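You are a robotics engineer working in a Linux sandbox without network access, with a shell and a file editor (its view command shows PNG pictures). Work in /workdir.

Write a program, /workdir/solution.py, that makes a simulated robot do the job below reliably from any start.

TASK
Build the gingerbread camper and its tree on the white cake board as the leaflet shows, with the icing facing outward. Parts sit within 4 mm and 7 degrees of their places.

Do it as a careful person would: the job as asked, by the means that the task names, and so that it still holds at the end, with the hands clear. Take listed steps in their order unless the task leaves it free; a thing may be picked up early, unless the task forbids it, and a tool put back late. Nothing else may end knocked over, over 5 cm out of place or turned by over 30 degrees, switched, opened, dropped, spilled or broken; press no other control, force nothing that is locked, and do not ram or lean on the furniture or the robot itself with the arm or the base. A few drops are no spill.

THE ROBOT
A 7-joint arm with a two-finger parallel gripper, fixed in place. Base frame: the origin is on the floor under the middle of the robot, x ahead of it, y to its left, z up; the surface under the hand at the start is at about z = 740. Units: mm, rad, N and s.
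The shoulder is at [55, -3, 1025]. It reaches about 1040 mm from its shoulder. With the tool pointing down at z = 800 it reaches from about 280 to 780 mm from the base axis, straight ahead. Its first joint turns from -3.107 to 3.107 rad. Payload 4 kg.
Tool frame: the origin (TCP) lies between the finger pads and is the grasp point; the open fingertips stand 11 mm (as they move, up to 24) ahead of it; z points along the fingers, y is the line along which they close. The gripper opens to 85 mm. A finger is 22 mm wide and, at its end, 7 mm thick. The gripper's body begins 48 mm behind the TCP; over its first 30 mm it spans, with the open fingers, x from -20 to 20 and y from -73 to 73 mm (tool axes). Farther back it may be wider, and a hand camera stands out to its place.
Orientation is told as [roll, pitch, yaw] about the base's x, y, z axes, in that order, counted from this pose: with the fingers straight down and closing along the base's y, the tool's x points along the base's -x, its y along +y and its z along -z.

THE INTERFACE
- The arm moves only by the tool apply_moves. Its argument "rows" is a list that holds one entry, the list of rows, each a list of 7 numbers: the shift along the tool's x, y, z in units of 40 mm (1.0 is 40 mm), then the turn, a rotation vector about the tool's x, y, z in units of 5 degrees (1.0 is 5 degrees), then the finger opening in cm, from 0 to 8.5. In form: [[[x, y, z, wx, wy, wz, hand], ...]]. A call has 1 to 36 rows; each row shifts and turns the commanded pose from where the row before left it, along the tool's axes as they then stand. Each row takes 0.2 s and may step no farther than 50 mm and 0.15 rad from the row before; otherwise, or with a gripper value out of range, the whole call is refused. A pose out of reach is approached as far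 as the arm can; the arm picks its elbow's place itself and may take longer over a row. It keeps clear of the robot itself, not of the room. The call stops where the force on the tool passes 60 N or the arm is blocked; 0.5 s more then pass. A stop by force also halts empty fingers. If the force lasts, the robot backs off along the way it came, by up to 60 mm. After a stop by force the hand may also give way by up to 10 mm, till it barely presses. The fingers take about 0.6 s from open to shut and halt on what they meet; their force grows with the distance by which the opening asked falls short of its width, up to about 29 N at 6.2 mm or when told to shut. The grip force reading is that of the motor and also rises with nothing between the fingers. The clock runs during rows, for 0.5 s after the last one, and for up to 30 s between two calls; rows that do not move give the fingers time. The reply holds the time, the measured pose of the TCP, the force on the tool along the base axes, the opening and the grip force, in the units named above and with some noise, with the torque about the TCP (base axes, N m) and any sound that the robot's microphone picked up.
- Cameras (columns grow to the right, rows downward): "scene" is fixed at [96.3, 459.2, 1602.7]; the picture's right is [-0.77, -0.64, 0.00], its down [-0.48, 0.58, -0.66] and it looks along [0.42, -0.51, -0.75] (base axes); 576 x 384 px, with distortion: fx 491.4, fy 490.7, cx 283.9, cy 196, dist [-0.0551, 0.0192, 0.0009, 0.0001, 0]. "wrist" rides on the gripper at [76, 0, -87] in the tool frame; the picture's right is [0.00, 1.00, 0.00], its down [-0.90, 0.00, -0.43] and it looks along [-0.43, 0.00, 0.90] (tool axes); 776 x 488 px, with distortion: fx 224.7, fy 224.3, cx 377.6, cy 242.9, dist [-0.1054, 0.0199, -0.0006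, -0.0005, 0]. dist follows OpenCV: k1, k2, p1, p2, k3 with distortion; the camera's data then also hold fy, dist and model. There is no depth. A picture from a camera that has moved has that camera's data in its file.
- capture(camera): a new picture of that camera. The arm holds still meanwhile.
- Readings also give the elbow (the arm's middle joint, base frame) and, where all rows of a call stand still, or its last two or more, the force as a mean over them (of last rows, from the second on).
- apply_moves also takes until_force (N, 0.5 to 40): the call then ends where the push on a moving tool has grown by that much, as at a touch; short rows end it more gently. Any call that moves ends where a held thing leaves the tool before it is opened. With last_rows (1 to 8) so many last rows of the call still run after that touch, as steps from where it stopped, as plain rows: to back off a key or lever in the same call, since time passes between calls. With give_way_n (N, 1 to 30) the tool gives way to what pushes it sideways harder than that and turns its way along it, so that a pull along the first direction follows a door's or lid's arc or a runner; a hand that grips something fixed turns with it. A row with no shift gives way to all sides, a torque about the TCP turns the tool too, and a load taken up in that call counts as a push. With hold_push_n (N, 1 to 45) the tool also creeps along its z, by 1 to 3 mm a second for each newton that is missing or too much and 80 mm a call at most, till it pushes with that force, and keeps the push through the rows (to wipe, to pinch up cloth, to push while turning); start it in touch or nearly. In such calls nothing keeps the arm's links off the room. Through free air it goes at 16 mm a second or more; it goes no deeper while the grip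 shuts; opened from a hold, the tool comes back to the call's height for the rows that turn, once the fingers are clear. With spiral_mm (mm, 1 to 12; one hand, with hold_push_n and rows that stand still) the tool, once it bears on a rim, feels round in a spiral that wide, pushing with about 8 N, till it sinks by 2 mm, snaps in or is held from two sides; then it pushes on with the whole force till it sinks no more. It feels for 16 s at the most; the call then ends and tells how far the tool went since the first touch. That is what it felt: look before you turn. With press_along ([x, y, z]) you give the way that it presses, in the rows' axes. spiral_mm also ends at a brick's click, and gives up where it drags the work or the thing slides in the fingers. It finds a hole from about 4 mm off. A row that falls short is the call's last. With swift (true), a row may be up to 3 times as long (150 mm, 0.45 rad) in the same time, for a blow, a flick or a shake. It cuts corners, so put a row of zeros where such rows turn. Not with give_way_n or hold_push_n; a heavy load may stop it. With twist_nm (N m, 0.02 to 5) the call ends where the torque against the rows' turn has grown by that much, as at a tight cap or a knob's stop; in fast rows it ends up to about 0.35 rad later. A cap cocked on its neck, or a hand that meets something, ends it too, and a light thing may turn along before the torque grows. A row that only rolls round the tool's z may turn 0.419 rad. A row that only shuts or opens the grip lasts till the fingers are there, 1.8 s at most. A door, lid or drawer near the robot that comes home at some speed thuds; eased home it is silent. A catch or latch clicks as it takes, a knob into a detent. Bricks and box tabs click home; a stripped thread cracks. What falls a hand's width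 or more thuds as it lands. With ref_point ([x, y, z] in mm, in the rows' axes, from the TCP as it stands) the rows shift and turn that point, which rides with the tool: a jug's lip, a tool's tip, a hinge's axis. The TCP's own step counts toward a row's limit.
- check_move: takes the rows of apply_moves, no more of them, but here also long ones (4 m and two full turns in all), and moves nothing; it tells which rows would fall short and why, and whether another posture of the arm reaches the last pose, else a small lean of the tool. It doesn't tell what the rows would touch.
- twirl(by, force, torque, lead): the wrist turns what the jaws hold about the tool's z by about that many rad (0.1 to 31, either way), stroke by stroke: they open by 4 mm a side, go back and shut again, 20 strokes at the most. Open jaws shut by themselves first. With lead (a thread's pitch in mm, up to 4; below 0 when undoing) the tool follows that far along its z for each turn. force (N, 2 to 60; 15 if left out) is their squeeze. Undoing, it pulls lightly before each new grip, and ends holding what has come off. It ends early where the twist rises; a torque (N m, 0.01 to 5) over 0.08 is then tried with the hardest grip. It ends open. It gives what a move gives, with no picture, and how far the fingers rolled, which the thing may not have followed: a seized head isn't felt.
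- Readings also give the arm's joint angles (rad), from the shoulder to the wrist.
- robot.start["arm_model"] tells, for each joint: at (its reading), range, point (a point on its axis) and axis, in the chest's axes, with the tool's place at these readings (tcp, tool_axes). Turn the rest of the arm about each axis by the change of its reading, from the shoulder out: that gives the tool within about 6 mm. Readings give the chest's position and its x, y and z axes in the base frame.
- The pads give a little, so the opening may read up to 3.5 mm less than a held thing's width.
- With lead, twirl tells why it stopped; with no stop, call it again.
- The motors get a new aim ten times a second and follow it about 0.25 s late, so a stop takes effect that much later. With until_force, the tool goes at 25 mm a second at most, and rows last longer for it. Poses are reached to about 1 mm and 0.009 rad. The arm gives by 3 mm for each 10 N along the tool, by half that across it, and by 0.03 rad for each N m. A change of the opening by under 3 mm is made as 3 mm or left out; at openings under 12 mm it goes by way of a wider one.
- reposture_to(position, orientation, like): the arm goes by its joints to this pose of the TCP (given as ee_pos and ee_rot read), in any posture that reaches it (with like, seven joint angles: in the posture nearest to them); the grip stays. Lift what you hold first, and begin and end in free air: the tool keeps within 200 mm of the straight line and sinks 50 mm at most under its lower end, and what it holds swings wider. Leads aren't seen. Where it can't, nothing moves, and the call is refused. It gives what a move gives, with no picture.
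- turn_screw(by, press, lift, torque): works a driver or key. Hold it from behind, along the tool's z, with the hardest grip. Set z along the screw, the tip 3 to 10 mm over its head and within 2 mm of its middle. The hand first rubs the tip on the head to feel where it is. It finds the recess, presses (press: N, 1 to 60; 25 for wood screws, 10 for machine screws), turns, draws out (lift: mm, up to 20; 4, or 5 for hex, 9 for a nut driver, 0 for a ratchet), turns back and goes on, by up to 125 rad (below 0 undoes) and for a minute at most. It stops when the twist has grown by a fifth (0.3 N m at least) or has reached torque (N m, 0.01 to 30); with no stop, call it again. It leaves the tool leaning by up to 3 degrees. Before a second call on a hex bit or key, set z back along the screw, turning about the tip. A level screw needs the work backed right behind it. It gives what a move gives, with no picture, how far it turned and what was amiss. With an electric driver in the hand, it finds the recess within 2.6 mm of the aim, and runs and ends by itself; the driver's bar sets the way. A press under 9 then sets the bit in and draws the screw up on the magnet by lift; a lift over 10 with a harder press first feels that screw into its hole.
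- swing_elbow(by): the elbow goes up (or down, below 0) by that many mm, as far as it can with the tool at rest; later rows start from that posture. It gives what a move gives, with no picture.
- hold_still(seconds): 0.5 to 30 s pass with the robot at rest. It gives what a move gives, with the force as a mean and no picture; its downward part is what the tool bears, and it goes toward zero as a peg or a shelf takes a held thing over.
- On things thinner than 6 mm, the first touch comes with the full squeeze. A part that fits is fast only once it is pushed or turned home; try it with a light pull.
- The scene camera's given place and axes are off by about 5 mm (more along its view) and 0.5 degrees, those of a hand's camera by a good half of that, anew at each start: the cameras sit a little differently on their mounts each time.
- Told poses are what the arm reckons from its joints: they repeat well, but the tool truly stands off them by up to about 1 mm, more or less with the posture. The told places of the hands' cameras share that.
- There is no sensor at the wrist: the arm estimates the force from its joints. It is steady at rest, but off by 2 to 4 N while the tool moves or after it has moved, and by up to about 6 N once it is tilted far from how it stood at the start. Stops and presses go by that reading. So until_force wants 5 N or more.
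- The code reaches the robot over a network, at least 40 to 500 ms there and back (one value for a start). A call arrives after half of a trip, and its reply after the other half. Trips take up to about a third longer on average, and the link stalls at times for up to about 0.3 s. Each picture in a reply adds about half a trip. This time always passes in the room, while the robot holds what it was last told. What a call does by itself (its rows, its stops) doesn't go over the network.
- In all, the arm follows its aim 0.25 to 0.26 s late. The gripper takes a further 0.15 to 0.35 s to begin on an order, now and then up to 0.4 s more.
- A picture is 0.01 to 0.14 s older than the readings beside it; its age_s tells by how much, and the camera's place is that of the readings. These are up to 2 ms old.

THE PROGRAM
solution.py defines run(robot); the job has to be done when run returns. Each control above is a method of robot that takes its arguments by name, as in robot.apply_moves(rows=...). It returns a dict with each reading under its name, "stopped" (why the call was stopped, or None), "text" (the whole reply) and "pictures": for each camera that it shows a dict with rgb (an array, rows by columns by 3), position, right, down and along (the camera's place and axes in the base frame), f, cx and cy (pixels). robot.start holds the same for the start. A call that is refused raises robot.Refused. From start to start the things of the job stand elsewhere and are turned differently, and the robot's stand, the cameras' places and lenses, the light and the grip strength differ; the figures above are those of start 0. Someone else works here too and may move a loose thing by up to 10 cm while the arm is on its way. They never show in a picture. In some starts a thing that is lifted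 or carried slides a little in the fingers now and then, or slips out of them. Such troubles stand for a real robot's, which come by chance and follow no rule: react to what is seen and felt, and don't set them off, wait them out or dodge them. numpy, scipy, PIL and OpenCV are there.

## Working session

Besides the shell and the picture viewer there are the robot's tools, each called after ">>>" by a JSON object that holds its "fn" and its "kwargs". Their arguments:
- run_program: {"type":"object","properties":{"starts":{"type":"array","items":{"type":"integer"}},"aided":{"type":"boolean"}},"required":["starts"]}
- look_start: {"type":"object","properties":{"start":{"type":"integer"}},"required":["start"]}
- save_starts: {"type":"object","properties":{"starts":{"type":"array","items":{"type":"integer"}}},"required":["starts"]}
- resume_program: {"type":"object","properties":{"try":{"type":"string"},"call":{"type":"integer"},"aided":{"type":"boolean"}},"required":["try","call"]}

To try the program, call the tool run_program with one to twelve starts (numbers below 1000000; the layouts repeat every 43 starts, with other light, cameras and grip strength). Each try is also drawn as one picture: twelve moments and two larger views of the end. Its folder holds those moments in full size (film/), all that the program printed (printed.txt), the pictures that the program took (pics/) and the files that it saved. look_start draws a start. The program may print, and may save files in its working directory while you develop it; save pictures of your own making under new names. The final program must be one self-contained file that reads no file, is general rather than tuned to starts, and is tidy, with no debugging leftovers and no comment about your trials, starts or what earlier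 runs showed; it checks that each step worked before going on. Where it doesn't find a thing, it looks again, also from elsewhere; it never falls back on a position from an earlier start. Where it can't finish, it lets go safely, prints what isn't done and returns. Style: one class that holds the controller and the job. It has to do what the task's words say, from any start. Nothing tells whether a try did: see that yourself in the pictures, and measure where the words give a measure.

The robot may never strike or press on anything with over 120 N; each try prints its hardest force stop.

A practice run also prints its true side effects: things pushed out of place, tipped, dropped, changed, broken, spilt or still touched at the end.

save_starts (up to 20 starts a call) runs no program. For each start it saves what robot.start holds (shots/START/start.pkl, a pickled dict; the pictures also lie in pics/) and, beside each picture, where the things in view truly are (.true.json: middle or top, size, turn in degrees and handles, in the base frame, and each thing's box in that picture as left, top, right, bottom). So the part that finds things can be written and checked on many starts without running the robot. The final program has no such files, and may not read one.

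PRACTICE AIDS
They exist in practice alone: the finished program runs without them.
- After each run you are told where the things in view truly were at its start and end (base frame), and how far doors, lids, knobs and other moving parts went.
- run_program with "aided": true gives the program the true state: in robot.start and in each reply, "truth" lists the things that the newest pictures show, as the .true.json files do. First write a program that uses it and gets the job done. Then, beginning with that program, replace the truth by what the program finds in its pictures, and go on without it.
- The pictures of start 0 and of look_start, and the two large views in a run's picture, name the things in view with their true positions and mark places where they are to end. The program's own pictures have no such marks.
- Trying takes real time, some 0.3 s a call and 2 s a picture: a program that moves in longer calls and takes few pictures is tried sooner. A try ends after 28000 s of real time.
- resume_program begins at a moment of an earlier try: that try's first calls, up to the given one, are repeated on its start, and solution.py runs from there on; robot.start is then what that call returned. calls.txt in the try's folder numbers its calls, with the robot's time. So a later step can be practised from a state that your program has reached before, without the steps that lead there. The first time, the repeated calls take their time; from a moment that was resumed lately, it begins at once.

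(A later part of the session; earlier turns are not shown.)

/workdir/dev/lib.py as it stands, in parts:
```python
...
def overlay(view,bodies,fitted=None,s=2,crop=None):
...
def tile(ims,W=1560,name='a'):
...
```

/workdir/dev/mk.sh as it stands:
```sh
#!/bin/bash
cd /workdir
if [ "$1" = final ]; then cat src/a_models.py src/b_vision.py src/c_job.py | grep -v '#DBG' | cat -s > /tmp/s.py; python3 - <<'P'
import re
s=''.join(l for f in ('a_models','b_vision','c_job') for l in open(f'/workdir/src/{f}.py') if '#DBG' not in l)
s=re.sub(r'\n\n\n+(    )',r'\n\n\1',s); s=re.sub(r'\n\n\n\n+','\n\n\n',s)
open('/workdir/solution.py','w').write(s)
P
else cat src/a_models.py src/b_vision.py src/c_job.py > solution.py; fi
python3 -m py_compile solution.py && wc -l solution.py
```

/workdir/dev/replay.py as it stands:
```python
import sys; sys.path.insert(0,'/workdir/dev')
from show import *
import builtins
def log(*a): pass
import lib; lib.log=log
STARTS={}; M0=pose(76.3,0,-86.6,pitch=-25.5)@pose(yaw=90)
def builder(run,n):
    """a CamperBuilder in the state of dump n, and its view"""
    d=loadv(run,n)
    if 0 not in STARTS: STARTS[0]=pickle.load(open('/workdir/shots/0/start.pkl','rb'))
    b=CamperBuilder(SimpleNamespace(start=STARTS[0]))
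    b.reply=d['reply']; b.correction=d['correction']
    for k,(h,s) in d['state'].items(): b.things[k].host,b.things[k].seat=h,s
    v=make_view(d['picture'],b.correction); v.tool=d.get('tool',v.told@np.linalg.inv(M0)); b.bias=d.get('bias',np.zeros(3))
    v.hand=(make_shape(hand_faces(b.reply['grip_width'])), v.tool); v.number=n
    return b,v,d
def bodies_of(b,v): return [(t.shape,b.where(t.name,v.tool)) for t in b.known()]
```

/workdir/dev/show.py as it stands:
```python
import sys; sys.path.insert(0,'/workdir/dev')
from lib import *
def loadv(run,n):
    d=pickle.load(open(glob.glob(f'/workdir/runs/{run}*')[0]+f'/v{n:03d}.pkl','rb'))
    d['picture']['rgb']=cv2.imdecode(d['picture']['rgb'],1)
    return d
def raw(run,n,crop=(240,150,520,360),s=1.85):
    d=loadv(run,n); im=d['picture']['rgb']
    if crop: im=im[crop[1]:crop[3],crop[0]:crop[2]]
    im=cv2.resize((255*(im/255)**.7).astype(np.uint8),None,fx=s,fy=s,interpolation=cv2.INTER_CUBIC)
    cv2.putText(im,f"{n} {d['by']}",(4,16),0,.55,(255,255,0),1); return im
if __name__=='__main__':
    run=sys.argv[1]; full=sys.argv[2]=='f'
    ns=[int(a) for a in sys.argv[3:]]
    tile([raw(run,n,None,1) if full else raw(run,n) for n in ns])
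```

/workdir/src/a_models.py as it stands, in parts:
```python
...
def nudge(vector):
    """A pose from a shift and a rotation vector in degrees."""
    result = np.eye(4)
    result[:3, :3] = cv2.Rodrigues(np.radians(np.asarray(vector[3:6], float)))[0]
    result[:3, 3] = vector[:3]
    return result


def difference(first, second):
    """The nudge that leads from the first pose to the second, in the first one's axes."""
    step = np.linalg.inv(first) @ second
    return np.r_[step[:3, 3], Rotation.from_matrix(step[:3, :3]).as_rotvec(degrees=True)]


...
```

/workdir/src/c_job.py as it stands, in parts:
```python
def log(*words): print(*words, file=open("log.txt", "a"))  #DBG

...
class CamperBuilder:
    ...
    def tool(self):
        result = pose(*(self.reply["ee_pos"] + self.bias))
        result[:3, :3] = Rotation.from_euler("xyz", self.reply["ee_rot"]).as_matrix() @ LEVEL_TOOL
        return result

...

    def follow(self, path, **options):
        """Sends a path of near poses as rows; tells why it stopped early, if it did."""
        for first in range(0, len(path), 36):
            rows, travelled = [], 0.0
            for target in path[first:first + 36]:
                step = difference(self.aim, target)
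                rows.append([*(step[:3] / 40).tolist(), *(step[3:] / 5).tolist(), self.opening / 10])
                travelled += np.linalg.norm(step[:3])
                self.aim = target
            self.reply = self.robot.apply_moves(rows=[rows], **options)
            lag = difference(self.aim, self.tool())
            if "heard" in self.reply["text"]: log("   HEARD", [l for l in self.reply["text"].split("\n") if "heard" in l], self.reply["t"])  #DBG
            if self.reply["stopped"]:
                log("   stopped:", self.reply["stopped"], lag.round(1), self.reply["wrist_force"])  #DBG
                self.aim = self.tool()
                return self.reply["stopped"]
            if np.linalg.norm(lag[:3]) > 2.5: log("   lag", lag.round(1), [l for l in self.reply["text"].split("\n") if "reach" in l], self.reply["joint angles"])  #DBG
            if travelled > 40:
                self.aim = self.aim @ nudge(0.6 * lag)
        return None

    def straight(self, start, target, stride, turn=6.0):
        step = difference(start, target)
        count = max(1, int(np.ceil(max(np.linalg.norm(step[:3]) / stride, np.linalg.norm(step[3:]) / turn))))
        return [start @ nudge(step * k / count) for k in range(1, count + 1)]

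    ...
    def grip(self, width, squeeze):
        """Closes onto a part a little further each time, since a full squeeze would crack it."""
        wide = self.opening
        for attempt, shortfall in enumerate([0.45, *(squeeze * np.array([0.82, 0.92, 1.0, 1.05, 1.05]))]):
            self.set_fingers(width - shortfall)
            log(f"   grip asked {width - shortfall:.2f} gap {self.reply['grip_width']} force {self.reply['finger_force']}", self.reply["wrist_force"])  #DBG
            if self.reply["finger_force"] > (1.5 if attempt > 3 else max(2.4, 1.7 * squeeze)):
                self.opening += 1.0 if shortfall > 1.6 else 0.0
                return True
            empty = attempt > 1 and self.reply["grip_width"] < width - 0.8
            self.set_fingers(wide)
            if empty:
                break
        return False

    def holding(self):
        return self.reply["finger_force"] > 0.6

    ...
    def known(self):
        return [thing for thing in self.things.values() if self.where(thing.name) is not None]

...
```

>>> {"fn": "resume_program", "kwargs": {"try": "026_start19", "call": 229, "aided": true}}

```text
start 19: the program ran to its end; ended at 331 s after 2 calls; force stops 0; side effects: gb roof is still touched; picture: runs/030_start19/film.png
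truly, at the start (base frame, mm): slotted cake board middle [287.0, -540.0, 751.0], turned -61.0 degrees; door side cookie middle [501.0, -235.0, 801.0], turned -140.0 degrees; window side cookie middle [549.0, -293.0, 801.0], turned 40.0 degrees; end wall cookie middle [634.0, -320.0, 793.0], turned -140.0 degrees; chocolate wheel cookie middle [83.0, -617.0, 771.0], turned -126.0 degrees; end wall cookie middle [561.0, -381.0, 793.0], turned -140.0 degrees; chocolate wheel cookie middle [30.0, -692.0, 771.0], turned -126.0 degrees; roof cookie middle [251.0, -836.0, 751.0], turned -108.0 degrees; red gumdrop middle [-12.0, -673.0, 772.0], turned -126.0 degrees; green gumdrop middle [52.0, -583.0, 772.0], turned -126.0 degrees; yellow gumdrop middle [20.0, -628.0, 772.0], turned -126.0 degrees; forked tree cookie middle [128.0, -649.0, 792.0], turned -126.0 degrees; pointed tree cookie middle [75.0, -724.0, 796.0], turned -126.0 degrees; small cookie holder middle [65.0, -660.0, 751.0], turned -126.0 degrees; large cookie holder middle [549.0, -293.0, 751.0], turned -140.0 degrees
truly, at the end (base frame, mm): slotted cake board middle [287.0, -540.0, 751.0], turned -61.0 degrees; door side cookie middle [236.0, -525.0, 801.0], turned -61.0 degrees; window side cookie middle [301.0, -490.0, 801.0], turned 119.0 degrees; end wall cookie middle [298.0, -562.0, 793.0], turned 29.0 degrees; end wall cookie middle [240.0, -454.0, 793.0], turned -151.0 degrees; chocolate wheel cookie middle [212.0, -514.0, 771.0], turned 119.0 degrees; roof cookie middle [177.0, -789.0, 769.0], turned -109.0 degrees; red gumdrop middle [-12.0, -673.0, 772.0], turned -126.0 degrees; green gumdrop middle [52.0, -583.0, 772.0], turned -126.0 degrees; yellow gumdrop middle [20.0, -628.0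, 772.0], turned -126.0 degrees; forked tree cookie middle [128.0, -649.0, 792.0], turned -126.0 degrees; pointed tree cookie middle [75.0, -724.0, 796.0], turned -126.0 degrees; small cookie holder middle [65.0, -660.0, 751.0], turned -126.0 degrees; leaflet middle [610.0, -720.0, 873.0], turned -141.0 degrees
start 328.0 26.1 3.6 [178.1, -784.7, 775.1]
330.5 26.1 3.3 [177.9, -784.6, 792.7] None
[('roof cookie', [177.0, -789.0, 769.0])]
```

>>> {"fn": "resume_program", "kwargs": {"try": "026_start19", "call": 231, "aided": true}}

```text
start 19: the program ran to its end; ended at 333 s after 2 calls; force stops 0; side effects: none; picture: runs/031_start19/film.png
truly, at the start (base frame, mm): slotted cake board middle [287.0, -540.0, 751.0], turned -61.0 degrees; door side cookie middle [501.0, -235.0, 801.0], turned -140.0 degrees; window side cookie middle [549.0, -293.0, 801.0], turned 40.0 degrees; end wall cookie middle [634.0, -320.0, 793.0], turned -140.0 degrees; chocolate wheel cookie middle [83.0, -617.0, 771.0], turned -126.0 degrees; end wall cookie middle [561.0, -381.0, 793.0], turned -140.0 degrees; chocolate wheel cookie middle [30.0, -692.0, 771.0], turned -126.0 degrees; roof cookie middle [251.0, -836.0, 751.0], turned -108.0 degrees; red gumdrop middle [-12.0, -673.0, 772.0], turned -126.0 degrees; green gumdrop middle [52.0, -583.0, 772.0], turned -126.0 degrees; yellow gumdrop middle [20.0, -628.0, 772.0], turned -126.0 degrees; forked tree cookie middle [128.0, -649.0, 792.0], turned -126.0 degrees; pointed tree cookie middle [75.0, -724.0, 796.0], turned -126.0 degrees; small cookie holder middle [65.0, -660.0, 751.0], turned -126.0 degrees; large cookie holder middle [549.0, -293.0, 751.0], turned -140.0 degrees
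truly, at the end (base frame, mm): slotted cake board middle [287.0, -540.0, 751.0], turned -61.0 degrees; door side cookie middle [236.0, -525.0, 801.0], turned -61.0 degrees; window side cookie middle [301.0, -490.0, 801.0], turned 119.0 degrees; end wall cookie middle [298.0, -562.0, 793.0], turned 29.0 degrees; end wall cookie middle [240.0, -454.0, 793.0], turned -151.0 degrees; chocolate wheel cookie middle [212.0, -514.0, 771.0], turned 119.0 degrees; roof cookie middle [177.0, -789.0, 751.0], turned -108.0 degrees; red gumdrop middle [-12.0, -673.0, 772.0], turned -126.0 degrees; green gumdrop middle [52.0, -583.0, 772.0], turned -126.0 degrees; yellow gumdrop middle [20.0, -628.0, 772.0], turned -126.0 degrees; forked tree cookie middle [128.0, -649.0, 792.0], turned -126.0 degrees; pointed tree cookie middle [75.0, -724.0, 796.0], turned -126.0 degrees; small cookie holder middle [65.0, -660.0, 751.0], turned -126.0 degrees; leaflet middle [610.0, -720.0, 873.0], turned -141.0 degrees
start 330.6 25.5 0.1 [177.6, -784.9, 793.1]
333.3 25.5 0.0 [177.9, -784.3, 810.4] None
[('roof cookie', [177.0, -789.0, 751.0])]
```

```bash
cd /workdir && cat > solution.py <<'E'
import numpy as np, time
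def run(robot):
    r=robot.start
    from scipy.spatial.transform import Rotation
    R=Rotation.from_euler('xyz',r['ee_rot']).as_matrix()@np.diag([-1.,1,-1])
    s=(R.T@[0,0,3.0])/40
    def mv(k,op,n=1):
        r=robot.apply_moves(rows=[[[*(s*k),0,0,0,op]]*n]); return f"({r['grip_width']} {r['finger_force']} {'STOP' if r['stopped'] else ''})"
    for k in range(30):
        hold=2.5196 if k%2==0 else 2.4196
        a=mv(1,hold,6)
        z=[t['centre'][2] for t in robot.capture(camera='wrist')['truth'] if 'roof' in t['name']]
        b=mv(-1,hold,6)
        print(hold,a,z,b,mv(0,4.0),mv(0,2.555),mv(0,4.0),mv(0,2.4196))
E
```

```text
(no output)
```

>>> {"fn": "resume_program", "kwargs": {"try": "026_start19", "call": 229, "aided": true}}

```text
start 19: the program ran to its end; ended at 581 s after 210 calls; force stops 0; side effects: gb roof is still touched; picture: runs/032_start19/film.png
truly, at the start (base frame, mm): slotted cake board middle [287.0, -540.0, 751.0], turned -61.0 degrees; door side cookie middle [501.0, -235.0, 801.0], turned -140.0 degrees; window side cookie middle [549.0, -293.0, 801.0], turned 40.0 degrees; end wall cookie middle [634.0, -320.0, 793.0], turned -140.0 degrees; chocolate wheel cookie middle [83.0, -617.0, 771.0], turned -126.0 degrees; end wall cookie middle [561.0, -381.0, 793.0], turned -140.0 degrees; chocolate wheel cookie middle [30.0, -692.0, 771.0], turned -126.0 degrees; roof cookie middle [251.0, -836.0, 751.0], turned -108.0 degrees; red gumdrop middle [-12.0, -673.0, 772.0], turned -126.0 degrees; green gumdrop middle [52.0, -583.0, 772.0], turned -126.0 degrees; yellow gumdrop middle [20.0, -628.0, 772.0], turned -126.0 degrees; forked tree cookie middle [128.0, -649.0, 792.0], turned -126.0 degrees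; pointed tree cookie middle [75.0, -724.0, 796.0], turned -126.0 degrees; small cookie holder middle [65.0, -660.0, 751.0], turned -126.0 degrees; large cookie holder middle [549.0, -293.0, 751.0], turned -140.0 degrees
truly, at the end (base frame, mm): slotted cake board middle [287.0, -540.0, 751.0], turned -61.0 degrees; door side cookie middle [236.0, -525.0, 801.0], turned -61.0 degrees; window side cookie middle [301.0, -490.0, 801.0], turned 119.0 degrees; end wall cookie middle [298.0, -562.0, 793.0], turned 29.0 degrees; end wall cookie middle [240.0, -454.0, 793.0], turned -151.0 degrees; chocolate wheel cookie middle [212.0, -514.0, 771.0], turned 119.0 degrees; roof cookie middle [176.0, -791.0, 751.0], turned -109.0 degrees; red gumdrop middle [-12.0, -673.0, 772.0], turned -126.0 degrees; green gumdrop middle [52.0, -583.0, 772.0], turned -126.0 degrees; yellow gumdrop middle [20.0, -628.0, 772.0], turned -126.0 degrees; forked tree cookie middle [128.0, -649.0, 792.0], turned -126.0 degrees; pointed tree cookie middle [75.0, -724.0, 796.0], turned -126.0 degrees; small cookie holder middle [65.0, -660.0, 751.0], turned -126.0 degrees; leaflet middle [610.0, -720.0, 873.0], turned -141.0 degrees
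.0] (26.1 3.0 ) (39.9 0.0 ) (26.1 0.0 ) (39.9 0.0 ) (26.1 3.9 )
2.5196 (26.1 3.7 ) [769.0] (26.1 3.7 ) (39.9 0.0 ) (26.1 0.4 ) (39.9 0.0 ) (26.1 4.2 )
2.4196 (26.1 3.7 ) [769.0] (26.1 3.5 ) (39.9 0.0 ) (26.1 0.4 ) (39.9 0.0 ) (26.1 3.5 )
2.5196 (26.1 3.7 ) [769.0] (26.1 3.6 ) (39.9 0.0 ) (26.1 0.1 ) (39.9 0.0 ) (26.1 4.0 )
2.4196 (26.1 3.6 ) [770.0] (26.1 4.1 ) (39.9 0.1 ) (26.1 0.2 ) (39.9 0.0 ) (26.1 3.1 )
2.5196 (24.9 0.0 ) [751.0] (26.1 1.7 ) (39.9 0.0 ) (26.1 0.3 ) (39.9 0.1 ) (26.1 2.9 )
2.4196 (26.1 3.0 ) [770.0] (26.1 3.8 ) (39.9 0.0 ) (26.1 0.2 ) (39.9 0.1 ) (26.1 3.9 )
2.5196 (26.1 3.0 ) [769.0] (26.1 3.6 ) (39.9 0.0 ) (26.1 0.4 ) (39.9 0.1 ) (26.1 3.4 )
2.4196 (26.1 4.0 ) [769.0] (26.1 3.6 ) (39.9 0.0 ) (26.1 0.4 ) (39.9 0.0 ) (26.1 3.5 )
2.5196 (26.1 3.5 ) [769.0] (26.1 3.4 ) (39.9 0.2 ) (26.1 0.1 ) (39.9 0.1 ) (26.1 3.9 )
2.4196 (26.1 4.0 ) [769.0] (26.1 3.8 ) (39.9 0.1 ) (26.1 0.5 ) (39.9 0.1 ) (26.1 3.8 )
2.5196 (26.1 3.6 ) [769.0] (26.1 3.9 ) (39.9 0.0 ) (26.1 0.5 ) (39.9 0.1 ) (26.1 4.3 )
2.4196 (26.1 3.6 ) [769.0] (26.1 3.3 ) (39.9 0.1 ) (26.1 0.1 ) (39.9 0.0 ) (26.1 4.4 )
2.5196 (26.1 3.0 ) [769.0] (26.1 3.2 ) (39.9 0.0 ) (26.1 0.3 ) (39.9 0.1 ) (26.1 3.7 )
2.4196 (26.1 3.7 ) [769.0] (26.1 3.2 ) (39.9 0.0 ) (26.1 0.1 ) (39.9 0.1 ) (26.1 3.8 )
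2.5196 (26.1 3.8 ) [769.0] (26.1 3.9 ) (39.9 0.1 ) (26.1 0.1 ) (39.9 0.0 ) (26.1 3.6 )
2.4196 (26.1 3.5 ) [769.0] (26.1 3.7 ) (39.9 0.0 ) (26.1 0.7 ) (39.9 0.1 ) (26.1 3.6 )
2.5196 (26.1 3.6 ) [769.0] (26.1 3.7 ) (39.9 0.2 ) (26.1 0.1 ) (39.9 0.1 ) (26.1 3.5 )
2.4196 (26.1 3.8 ) [769.0] (26.1 3.8 ) (39.9 0.0 ) (26.1 0.1 ) (39.9 0.0 ) (26.1 3.3 )
2.5196 (26.1 3.8 ) [769.0] (26.1 3.7 ) (39.9 0.1 ) (26.1 0.5 ) (39.9 0.1 ) (26.1 3.4 )
2.4196 (26.1 4.4 ) [770.0] (26.1 3.8 ) (39.9 0.0 ) (26.1 0.5 ) (39.9 0.0 ) (26.1 3.7 )
2.5196 (26.1 3.8 ) [769.0] (26.1 3.7 ) (39.9 0.0 ) (26.1 0.0 ) (39.9 0.0 ) (26.1 3.9 )
2.4196 (26.1 3.6 ) [769.0] (26.1 3.7 ) (39.9 0.0 ) (26.1 0.2 ) (39.9 0.1 ) (26.1 4.3 )
2.5196 (26.1 3.4 ) [769.0] (26.1 3.6 ) (39.9 0.1 ) (26.1 0.5 ) (39.9 0.0 ) (26.1 3.5 )
2.4196 (26.1 4.1 ) [769.0] (26.1 4.0 ) (39.9 0.1 ) (26.1 0.0 ) (39.9 0.1 ) (26.1 3.6 )
2.5196 (26.1 4.0 ) [769.0] (26.1 3.8 ) (39.9 0.0 ) (26.1 0.2 ) (39.9 0.0 ) (26.1 3.6 )
2.4196 (26.1 3.6 ) [769.0] (26.1 3.7 ) (39.9 0.0 ) (26.1 0.2 ) (39.9 0.0 ) (26.1 3.9 )
2.5196 (26.1 3.5 ) [769.0] (26.1 3.6 ) (39.9 0.1 ) (26.1 0.2 ) (39.9 0.1 ) (26.1 3.7 )
2.4196 (26.1 3.9 ) [769.0] (26.1 3.8 ) (39.9 0.1 ) (26.1 0.0 ) (39.9 0.0 ) (26.1 3.7 )
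```

```bash
cd /workdir && head -3 runs/032_start19/printed.txt; grep -c 751 runs/032_start19/printed.txt; python3 - <<'E'
import sys; sys.path.insert(0,'/workdir/dev')
from replay import *
run='026_start9'
ims=[]
for n in (14,30,46,54,94,102):
    b,v,d=builder(run,n); held=[k for k,(h,s) in d['state'].items() if h=='hand']; print(n,held,d['by'])
    bod=bodies_of(b,v); k=[i for i,t in enumerate(b.known()) if t.name in held]
    ims.append(overlay(v,bod,k,2,(250,0,510,488)))
tile(ims,W=1560)
E
```

```text
2.5196 (26.1 3.3 ) [769.0] (26.1 2.9 ) (39.9 0.0 ) (26.1 0.0 ) (39.9 0.2 ) (26.1 3.6 )
2.4196 (26.1 3.5 ) [769.0] (26.1 3.0 ) (39.9 0.0 ) (26.1 0.0 ) (39.9 0.0 ) (26.1 3.9 )
2.5196 (26.1 3.7 ) [769.0] (26.1 3.7 ) (39.9 0.0 ) (26.1 0.4 ) (39.9 0.0 ) (26.1 4.2 )
1
14 ['first wheel'] place
30 ['rear wall'] place
46 ['window side'] place
54 ['door side'] place
94 ['forked tree'] place
102 ['pointed tree'] place
```

View /workdir/tmp/a.png

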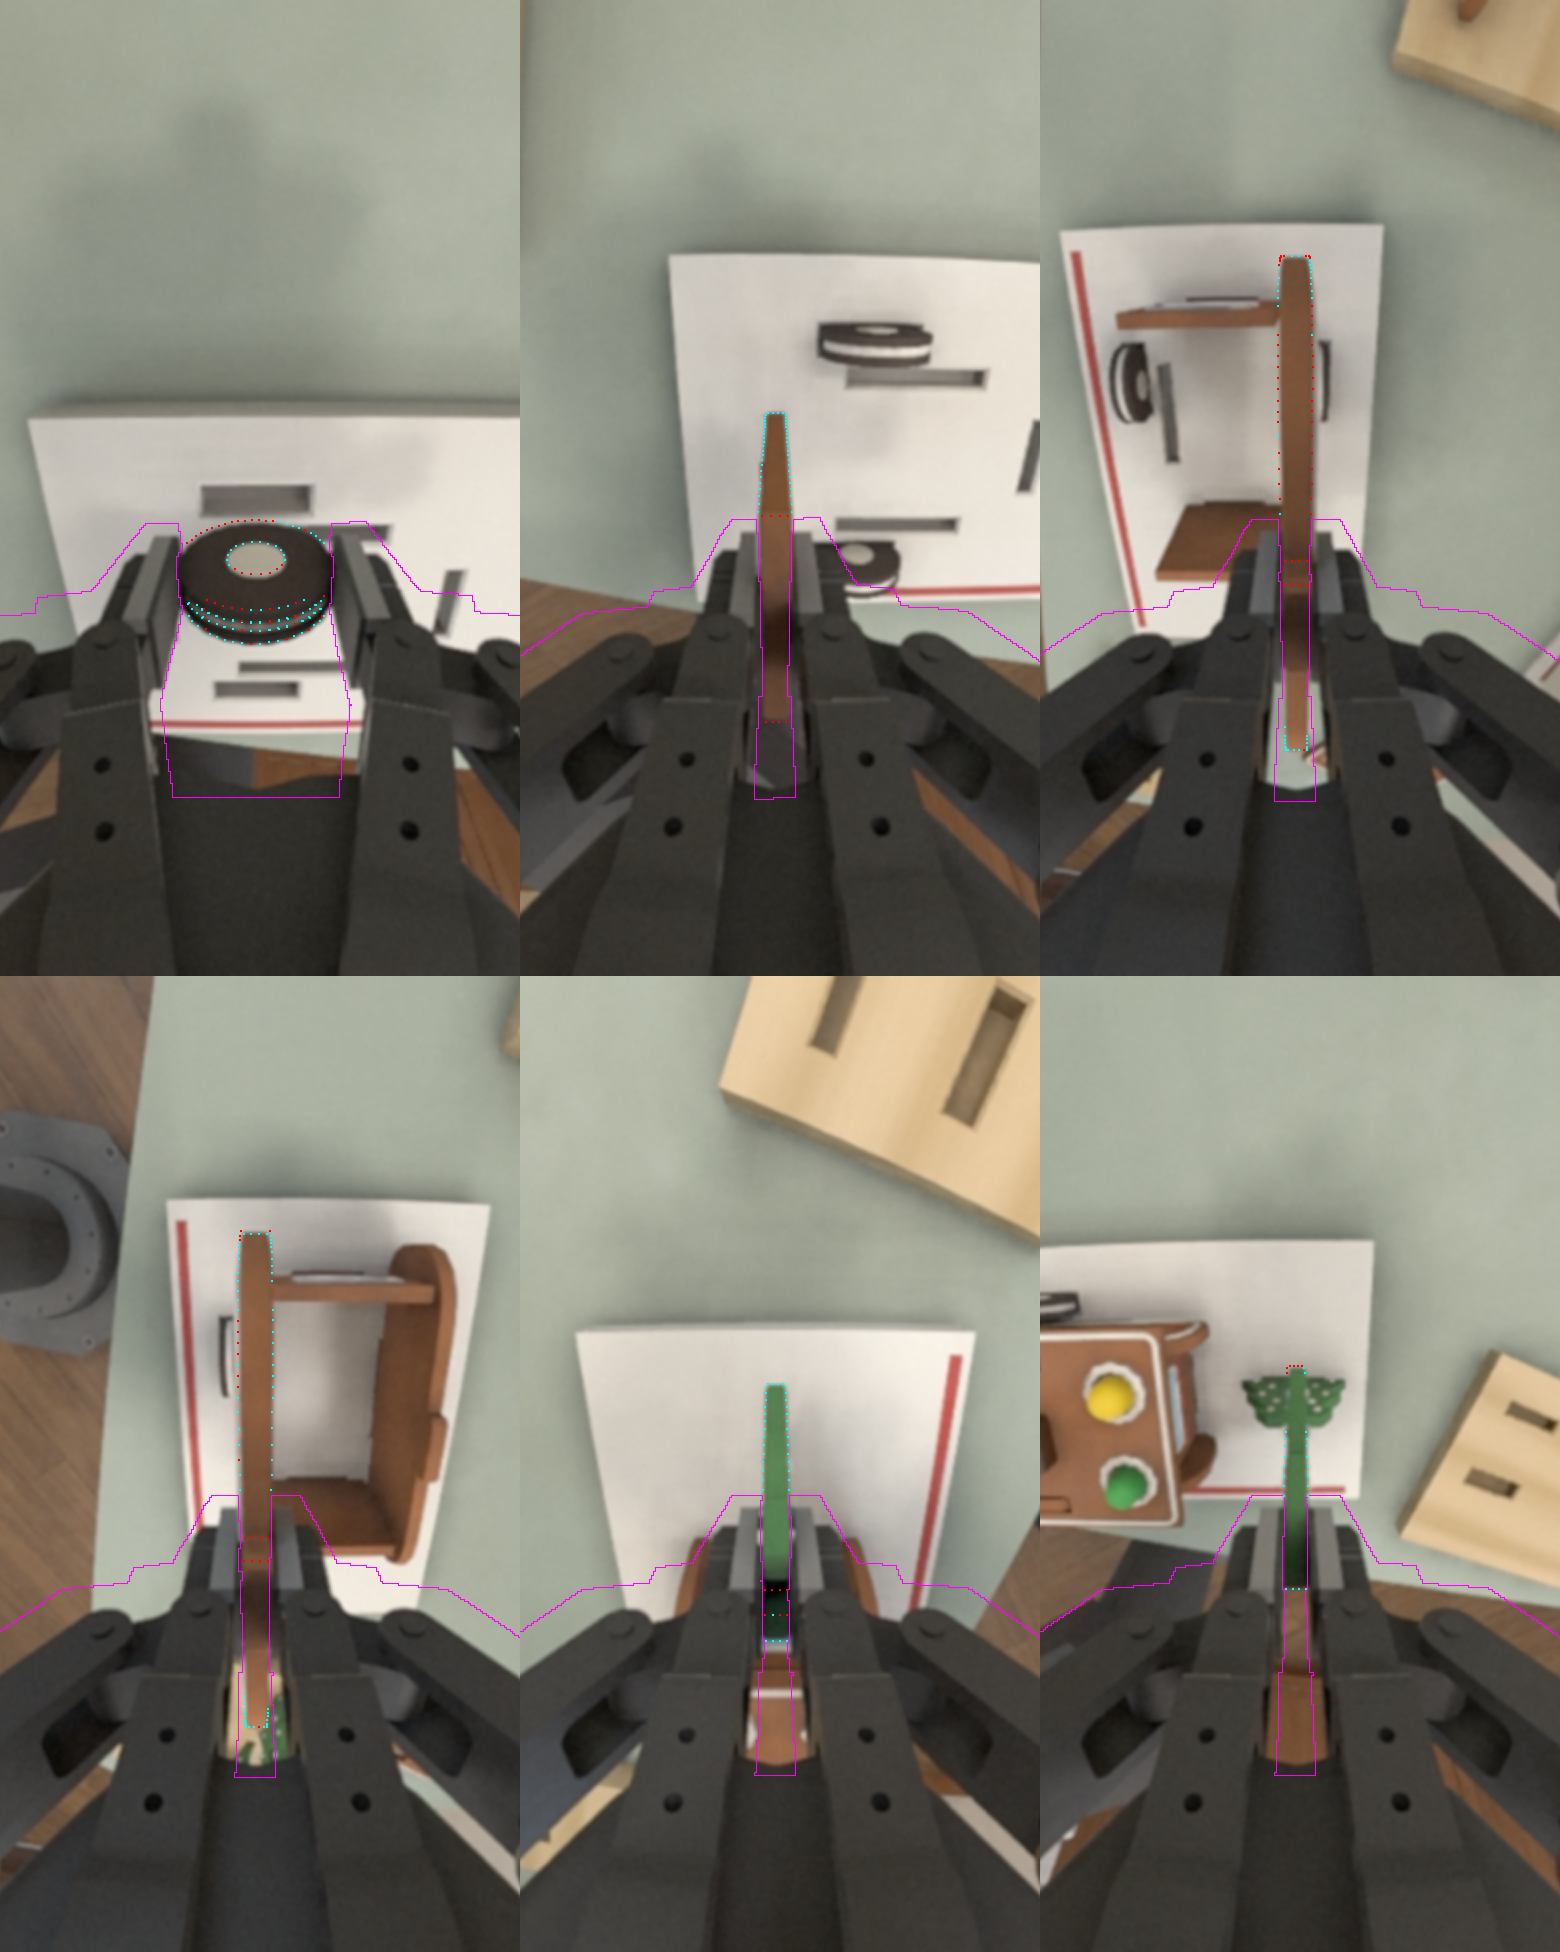

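```bash
cd /workdir && cat > solution.py <<'E'
import numpy as np, time
def run(robot):
    r=robot.start
    from scipy.spatial.transform import Rotation
    R=Rotation.from_euler('xyz',r['ee_rot']).as_matrix()@np.diag([-1.,1,-1])
    s=(R.T@[0,0,3.0])/40
    def mv(k,op,n=1):
        return robot.apply_moves(rows=[[[*(s*k),0,0,0,op]]*n])
    out={2.5196:[],2.4196:[]}
    for k in range(140):
        hold=2.5196 if k%2==0 else 2.4196
        a=mv(1,hold,6)
        out[hold].append(a['finger_force'])
        b=mv(-1,hold if a['finger_force']>1 else 4.0,6)
        mv(0,4.0);mv(0,2.555);mv(0,4.0);mv(0,2.4196)
    for k,v in out.items(): print(k,len(v),'low',[(i,x) for i,x in enumerate(v) if x<2.6],'max',max(v))
E
```

```text
(no output)
```

>>> {"fn": "resume_program", "kwargs": {"try": "026_start19", "call": 229, "aided": true}}

```text
start 19: the program ran to its end; ended at 1485 s after 840 calls; force stops 0; side effects: gb roof is still touched; picture: runs/033_start19/film.png
truly, at the start (base frame, mm): slotted cake board middle [287.0, -540.0, 751.0], turned -61.0 degrees; door side cookie middle [501.0, -235.0, 801.0], turned -140.0 degrees; window side cookie middle [549.0, -293.0, 801.0], turned 40.0 degrees; end wall cookie middle [634.0, -320.0, 793.0], turned -140.0 degrees; chocolate wheel cookie middle [83.0, -617.0, 771.0], turned -126.0 degrees; end wall cookie middle [561.0, -381.0, 793.0], turned -140.0 degrees; chocolate wheel cookie middle [30.0, -692.0, 771.0], turned -126.0 degrees; roof cookie middle [251.0, -836.0, 751.0], turned -108.0 degrees; red gumdrop middle [-12.0, -673.0, 772.0], turned -126.0 degrees; green gumdrop middle [52.0, -583.0, 772.0], turned -126.0 degrees; yellow gumdrop middle [20.0, -628.0, 772.0], turned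 -126.0 degrees; forked tree cookie middle [128.0, -649.0, 792.0], turned -126.0 degrees; pointed tree cookie middle [75.0, -724.0, 796.0], turned -126.0 degrees; small cookie holder middle [65.0, -660.0, 751.0], turned -126.0 degrees; large cookie holder middle [549.0, -293.0, 751.0], turned -140.0 degrees
truly, at the end (base frame, mm): slotted cake board middle [287.0, -540.0, 751.0], turned -61.0 degrees; door side cookie middle [236.0, -525.0, 801.0], turned -61.0 degrees; window side cookie middle [301.0, -490.0, 801.0], turned 119.0 degrees; end wall cookie middle [298.0, -562.0, 793.0], turned 29.0 degrees; end wall cookie middle [240.0, -454.0, 793.0], turned -151.0 degrees; chocolate wheel cookie middle [212.0, -514.0, 771.0], turned 119.0 degrees; roof cookie middle [177.0, -788.0, 751.0], turned -109.0 degrees; red gumdrop middle [-12.0, -673.0, 772.0], turned -126.0 degrees; green gumdrop middle [52.0, -583.0, 772.0], turned -126.0 degrees; yellow gumdrop middle [20.0, -628.0, 772.0], turned -126.0 degrees; forked tree cookie middle [128.0, -649.0, 792.0], turned -126.0 degrees; pointed tree cookie middle [75.0, -724.0, 796.0], turned -126.0 degrees; small cookie holder middle [65.0, -660.0, 751.0], turned -126.0 degrees; leaflet middle [610.0, -720.0, 873.0], turned -141.0 degrees
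2.5196 70 low [(8, 0.0), (9, 0.1), (11, 0.1), (17, 0.0), (19, 0.0), (43, 0.1), (46, 0.1), (59, 0.2)] max 4.6
2.4196 70 low [] max 4.5
```

```bash
cd /workdir && python3 - <<'E'
s=open('src/c_job.py').read()
s=s.replace("""                self.opening += 1.0 if shortfall > 1.6 else 0.0
""","")
old=s[s.index("    def follow(self"):s.index("    def straight(self")]
new='''    def follow(self, path, **options):
        """Sends a path of near poses as rows; tells why it stopped early, if it did."""
        while path:
            batch, path = path[:36], path[36:]
            steps = [difference(*pair) for pair in zip([self.aim] + batch, batch)]
            rows = [[*(step[:3] / 40).tolist(), *(step[3:] / 5).tolist(), self.opening / 10] for step in steps]
            self.reply, self.aim = self.robot.apply_moves(rows=[rows], **options), batch[-1]
            lag, stopped = difference(self.aim, self.tool()), self.reply["stopped"]
            if "heard" in self.reply["text"]: log("   HEARD", [l for l in self.reply["text"].split("\\n") if "heard" in l], self.reply["t"])  #DBG
            if stopped:
                log("   stopped:", self.reply["stopped"], lag.round(1), self.reply["wrist_force"], self.reply["finger_force"])  #DBG
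                self.aim = self.tool()
                if "left the tool" not in stopped or not self.holding():
                    return stopped
                nearest = int(np.argmin([np.linalg.norm(difference(self.aim, target)) for target in batch]))
                path = self.straight(self.aim, batch[nearest], 20.0) + batch[nearest + 1:] + path
            elif np.linalg.norm(np.array(steps)[:, :3], axis=1).sum() > 40:
                if np.linalg.norm(lag[:3]) > 3.5: log("   lag", lag.round(1), [l for l in self.reply["text"].split("\\n") if "reach" in l], self.reply["joint angles"])  #DBG
                self.aim = self.aim @ nudge(0.6 * lag)
        return None

'''
s=s.replace(old,new)
open('src/c_job.py','w').write(s)
E
dev/mk.sh; df -h /workdir | tail -1; du -sh runs
```

```text
1071 solution.py
/dev/vda        252G  4.0G   78G   5% /
2.6G	runs
```

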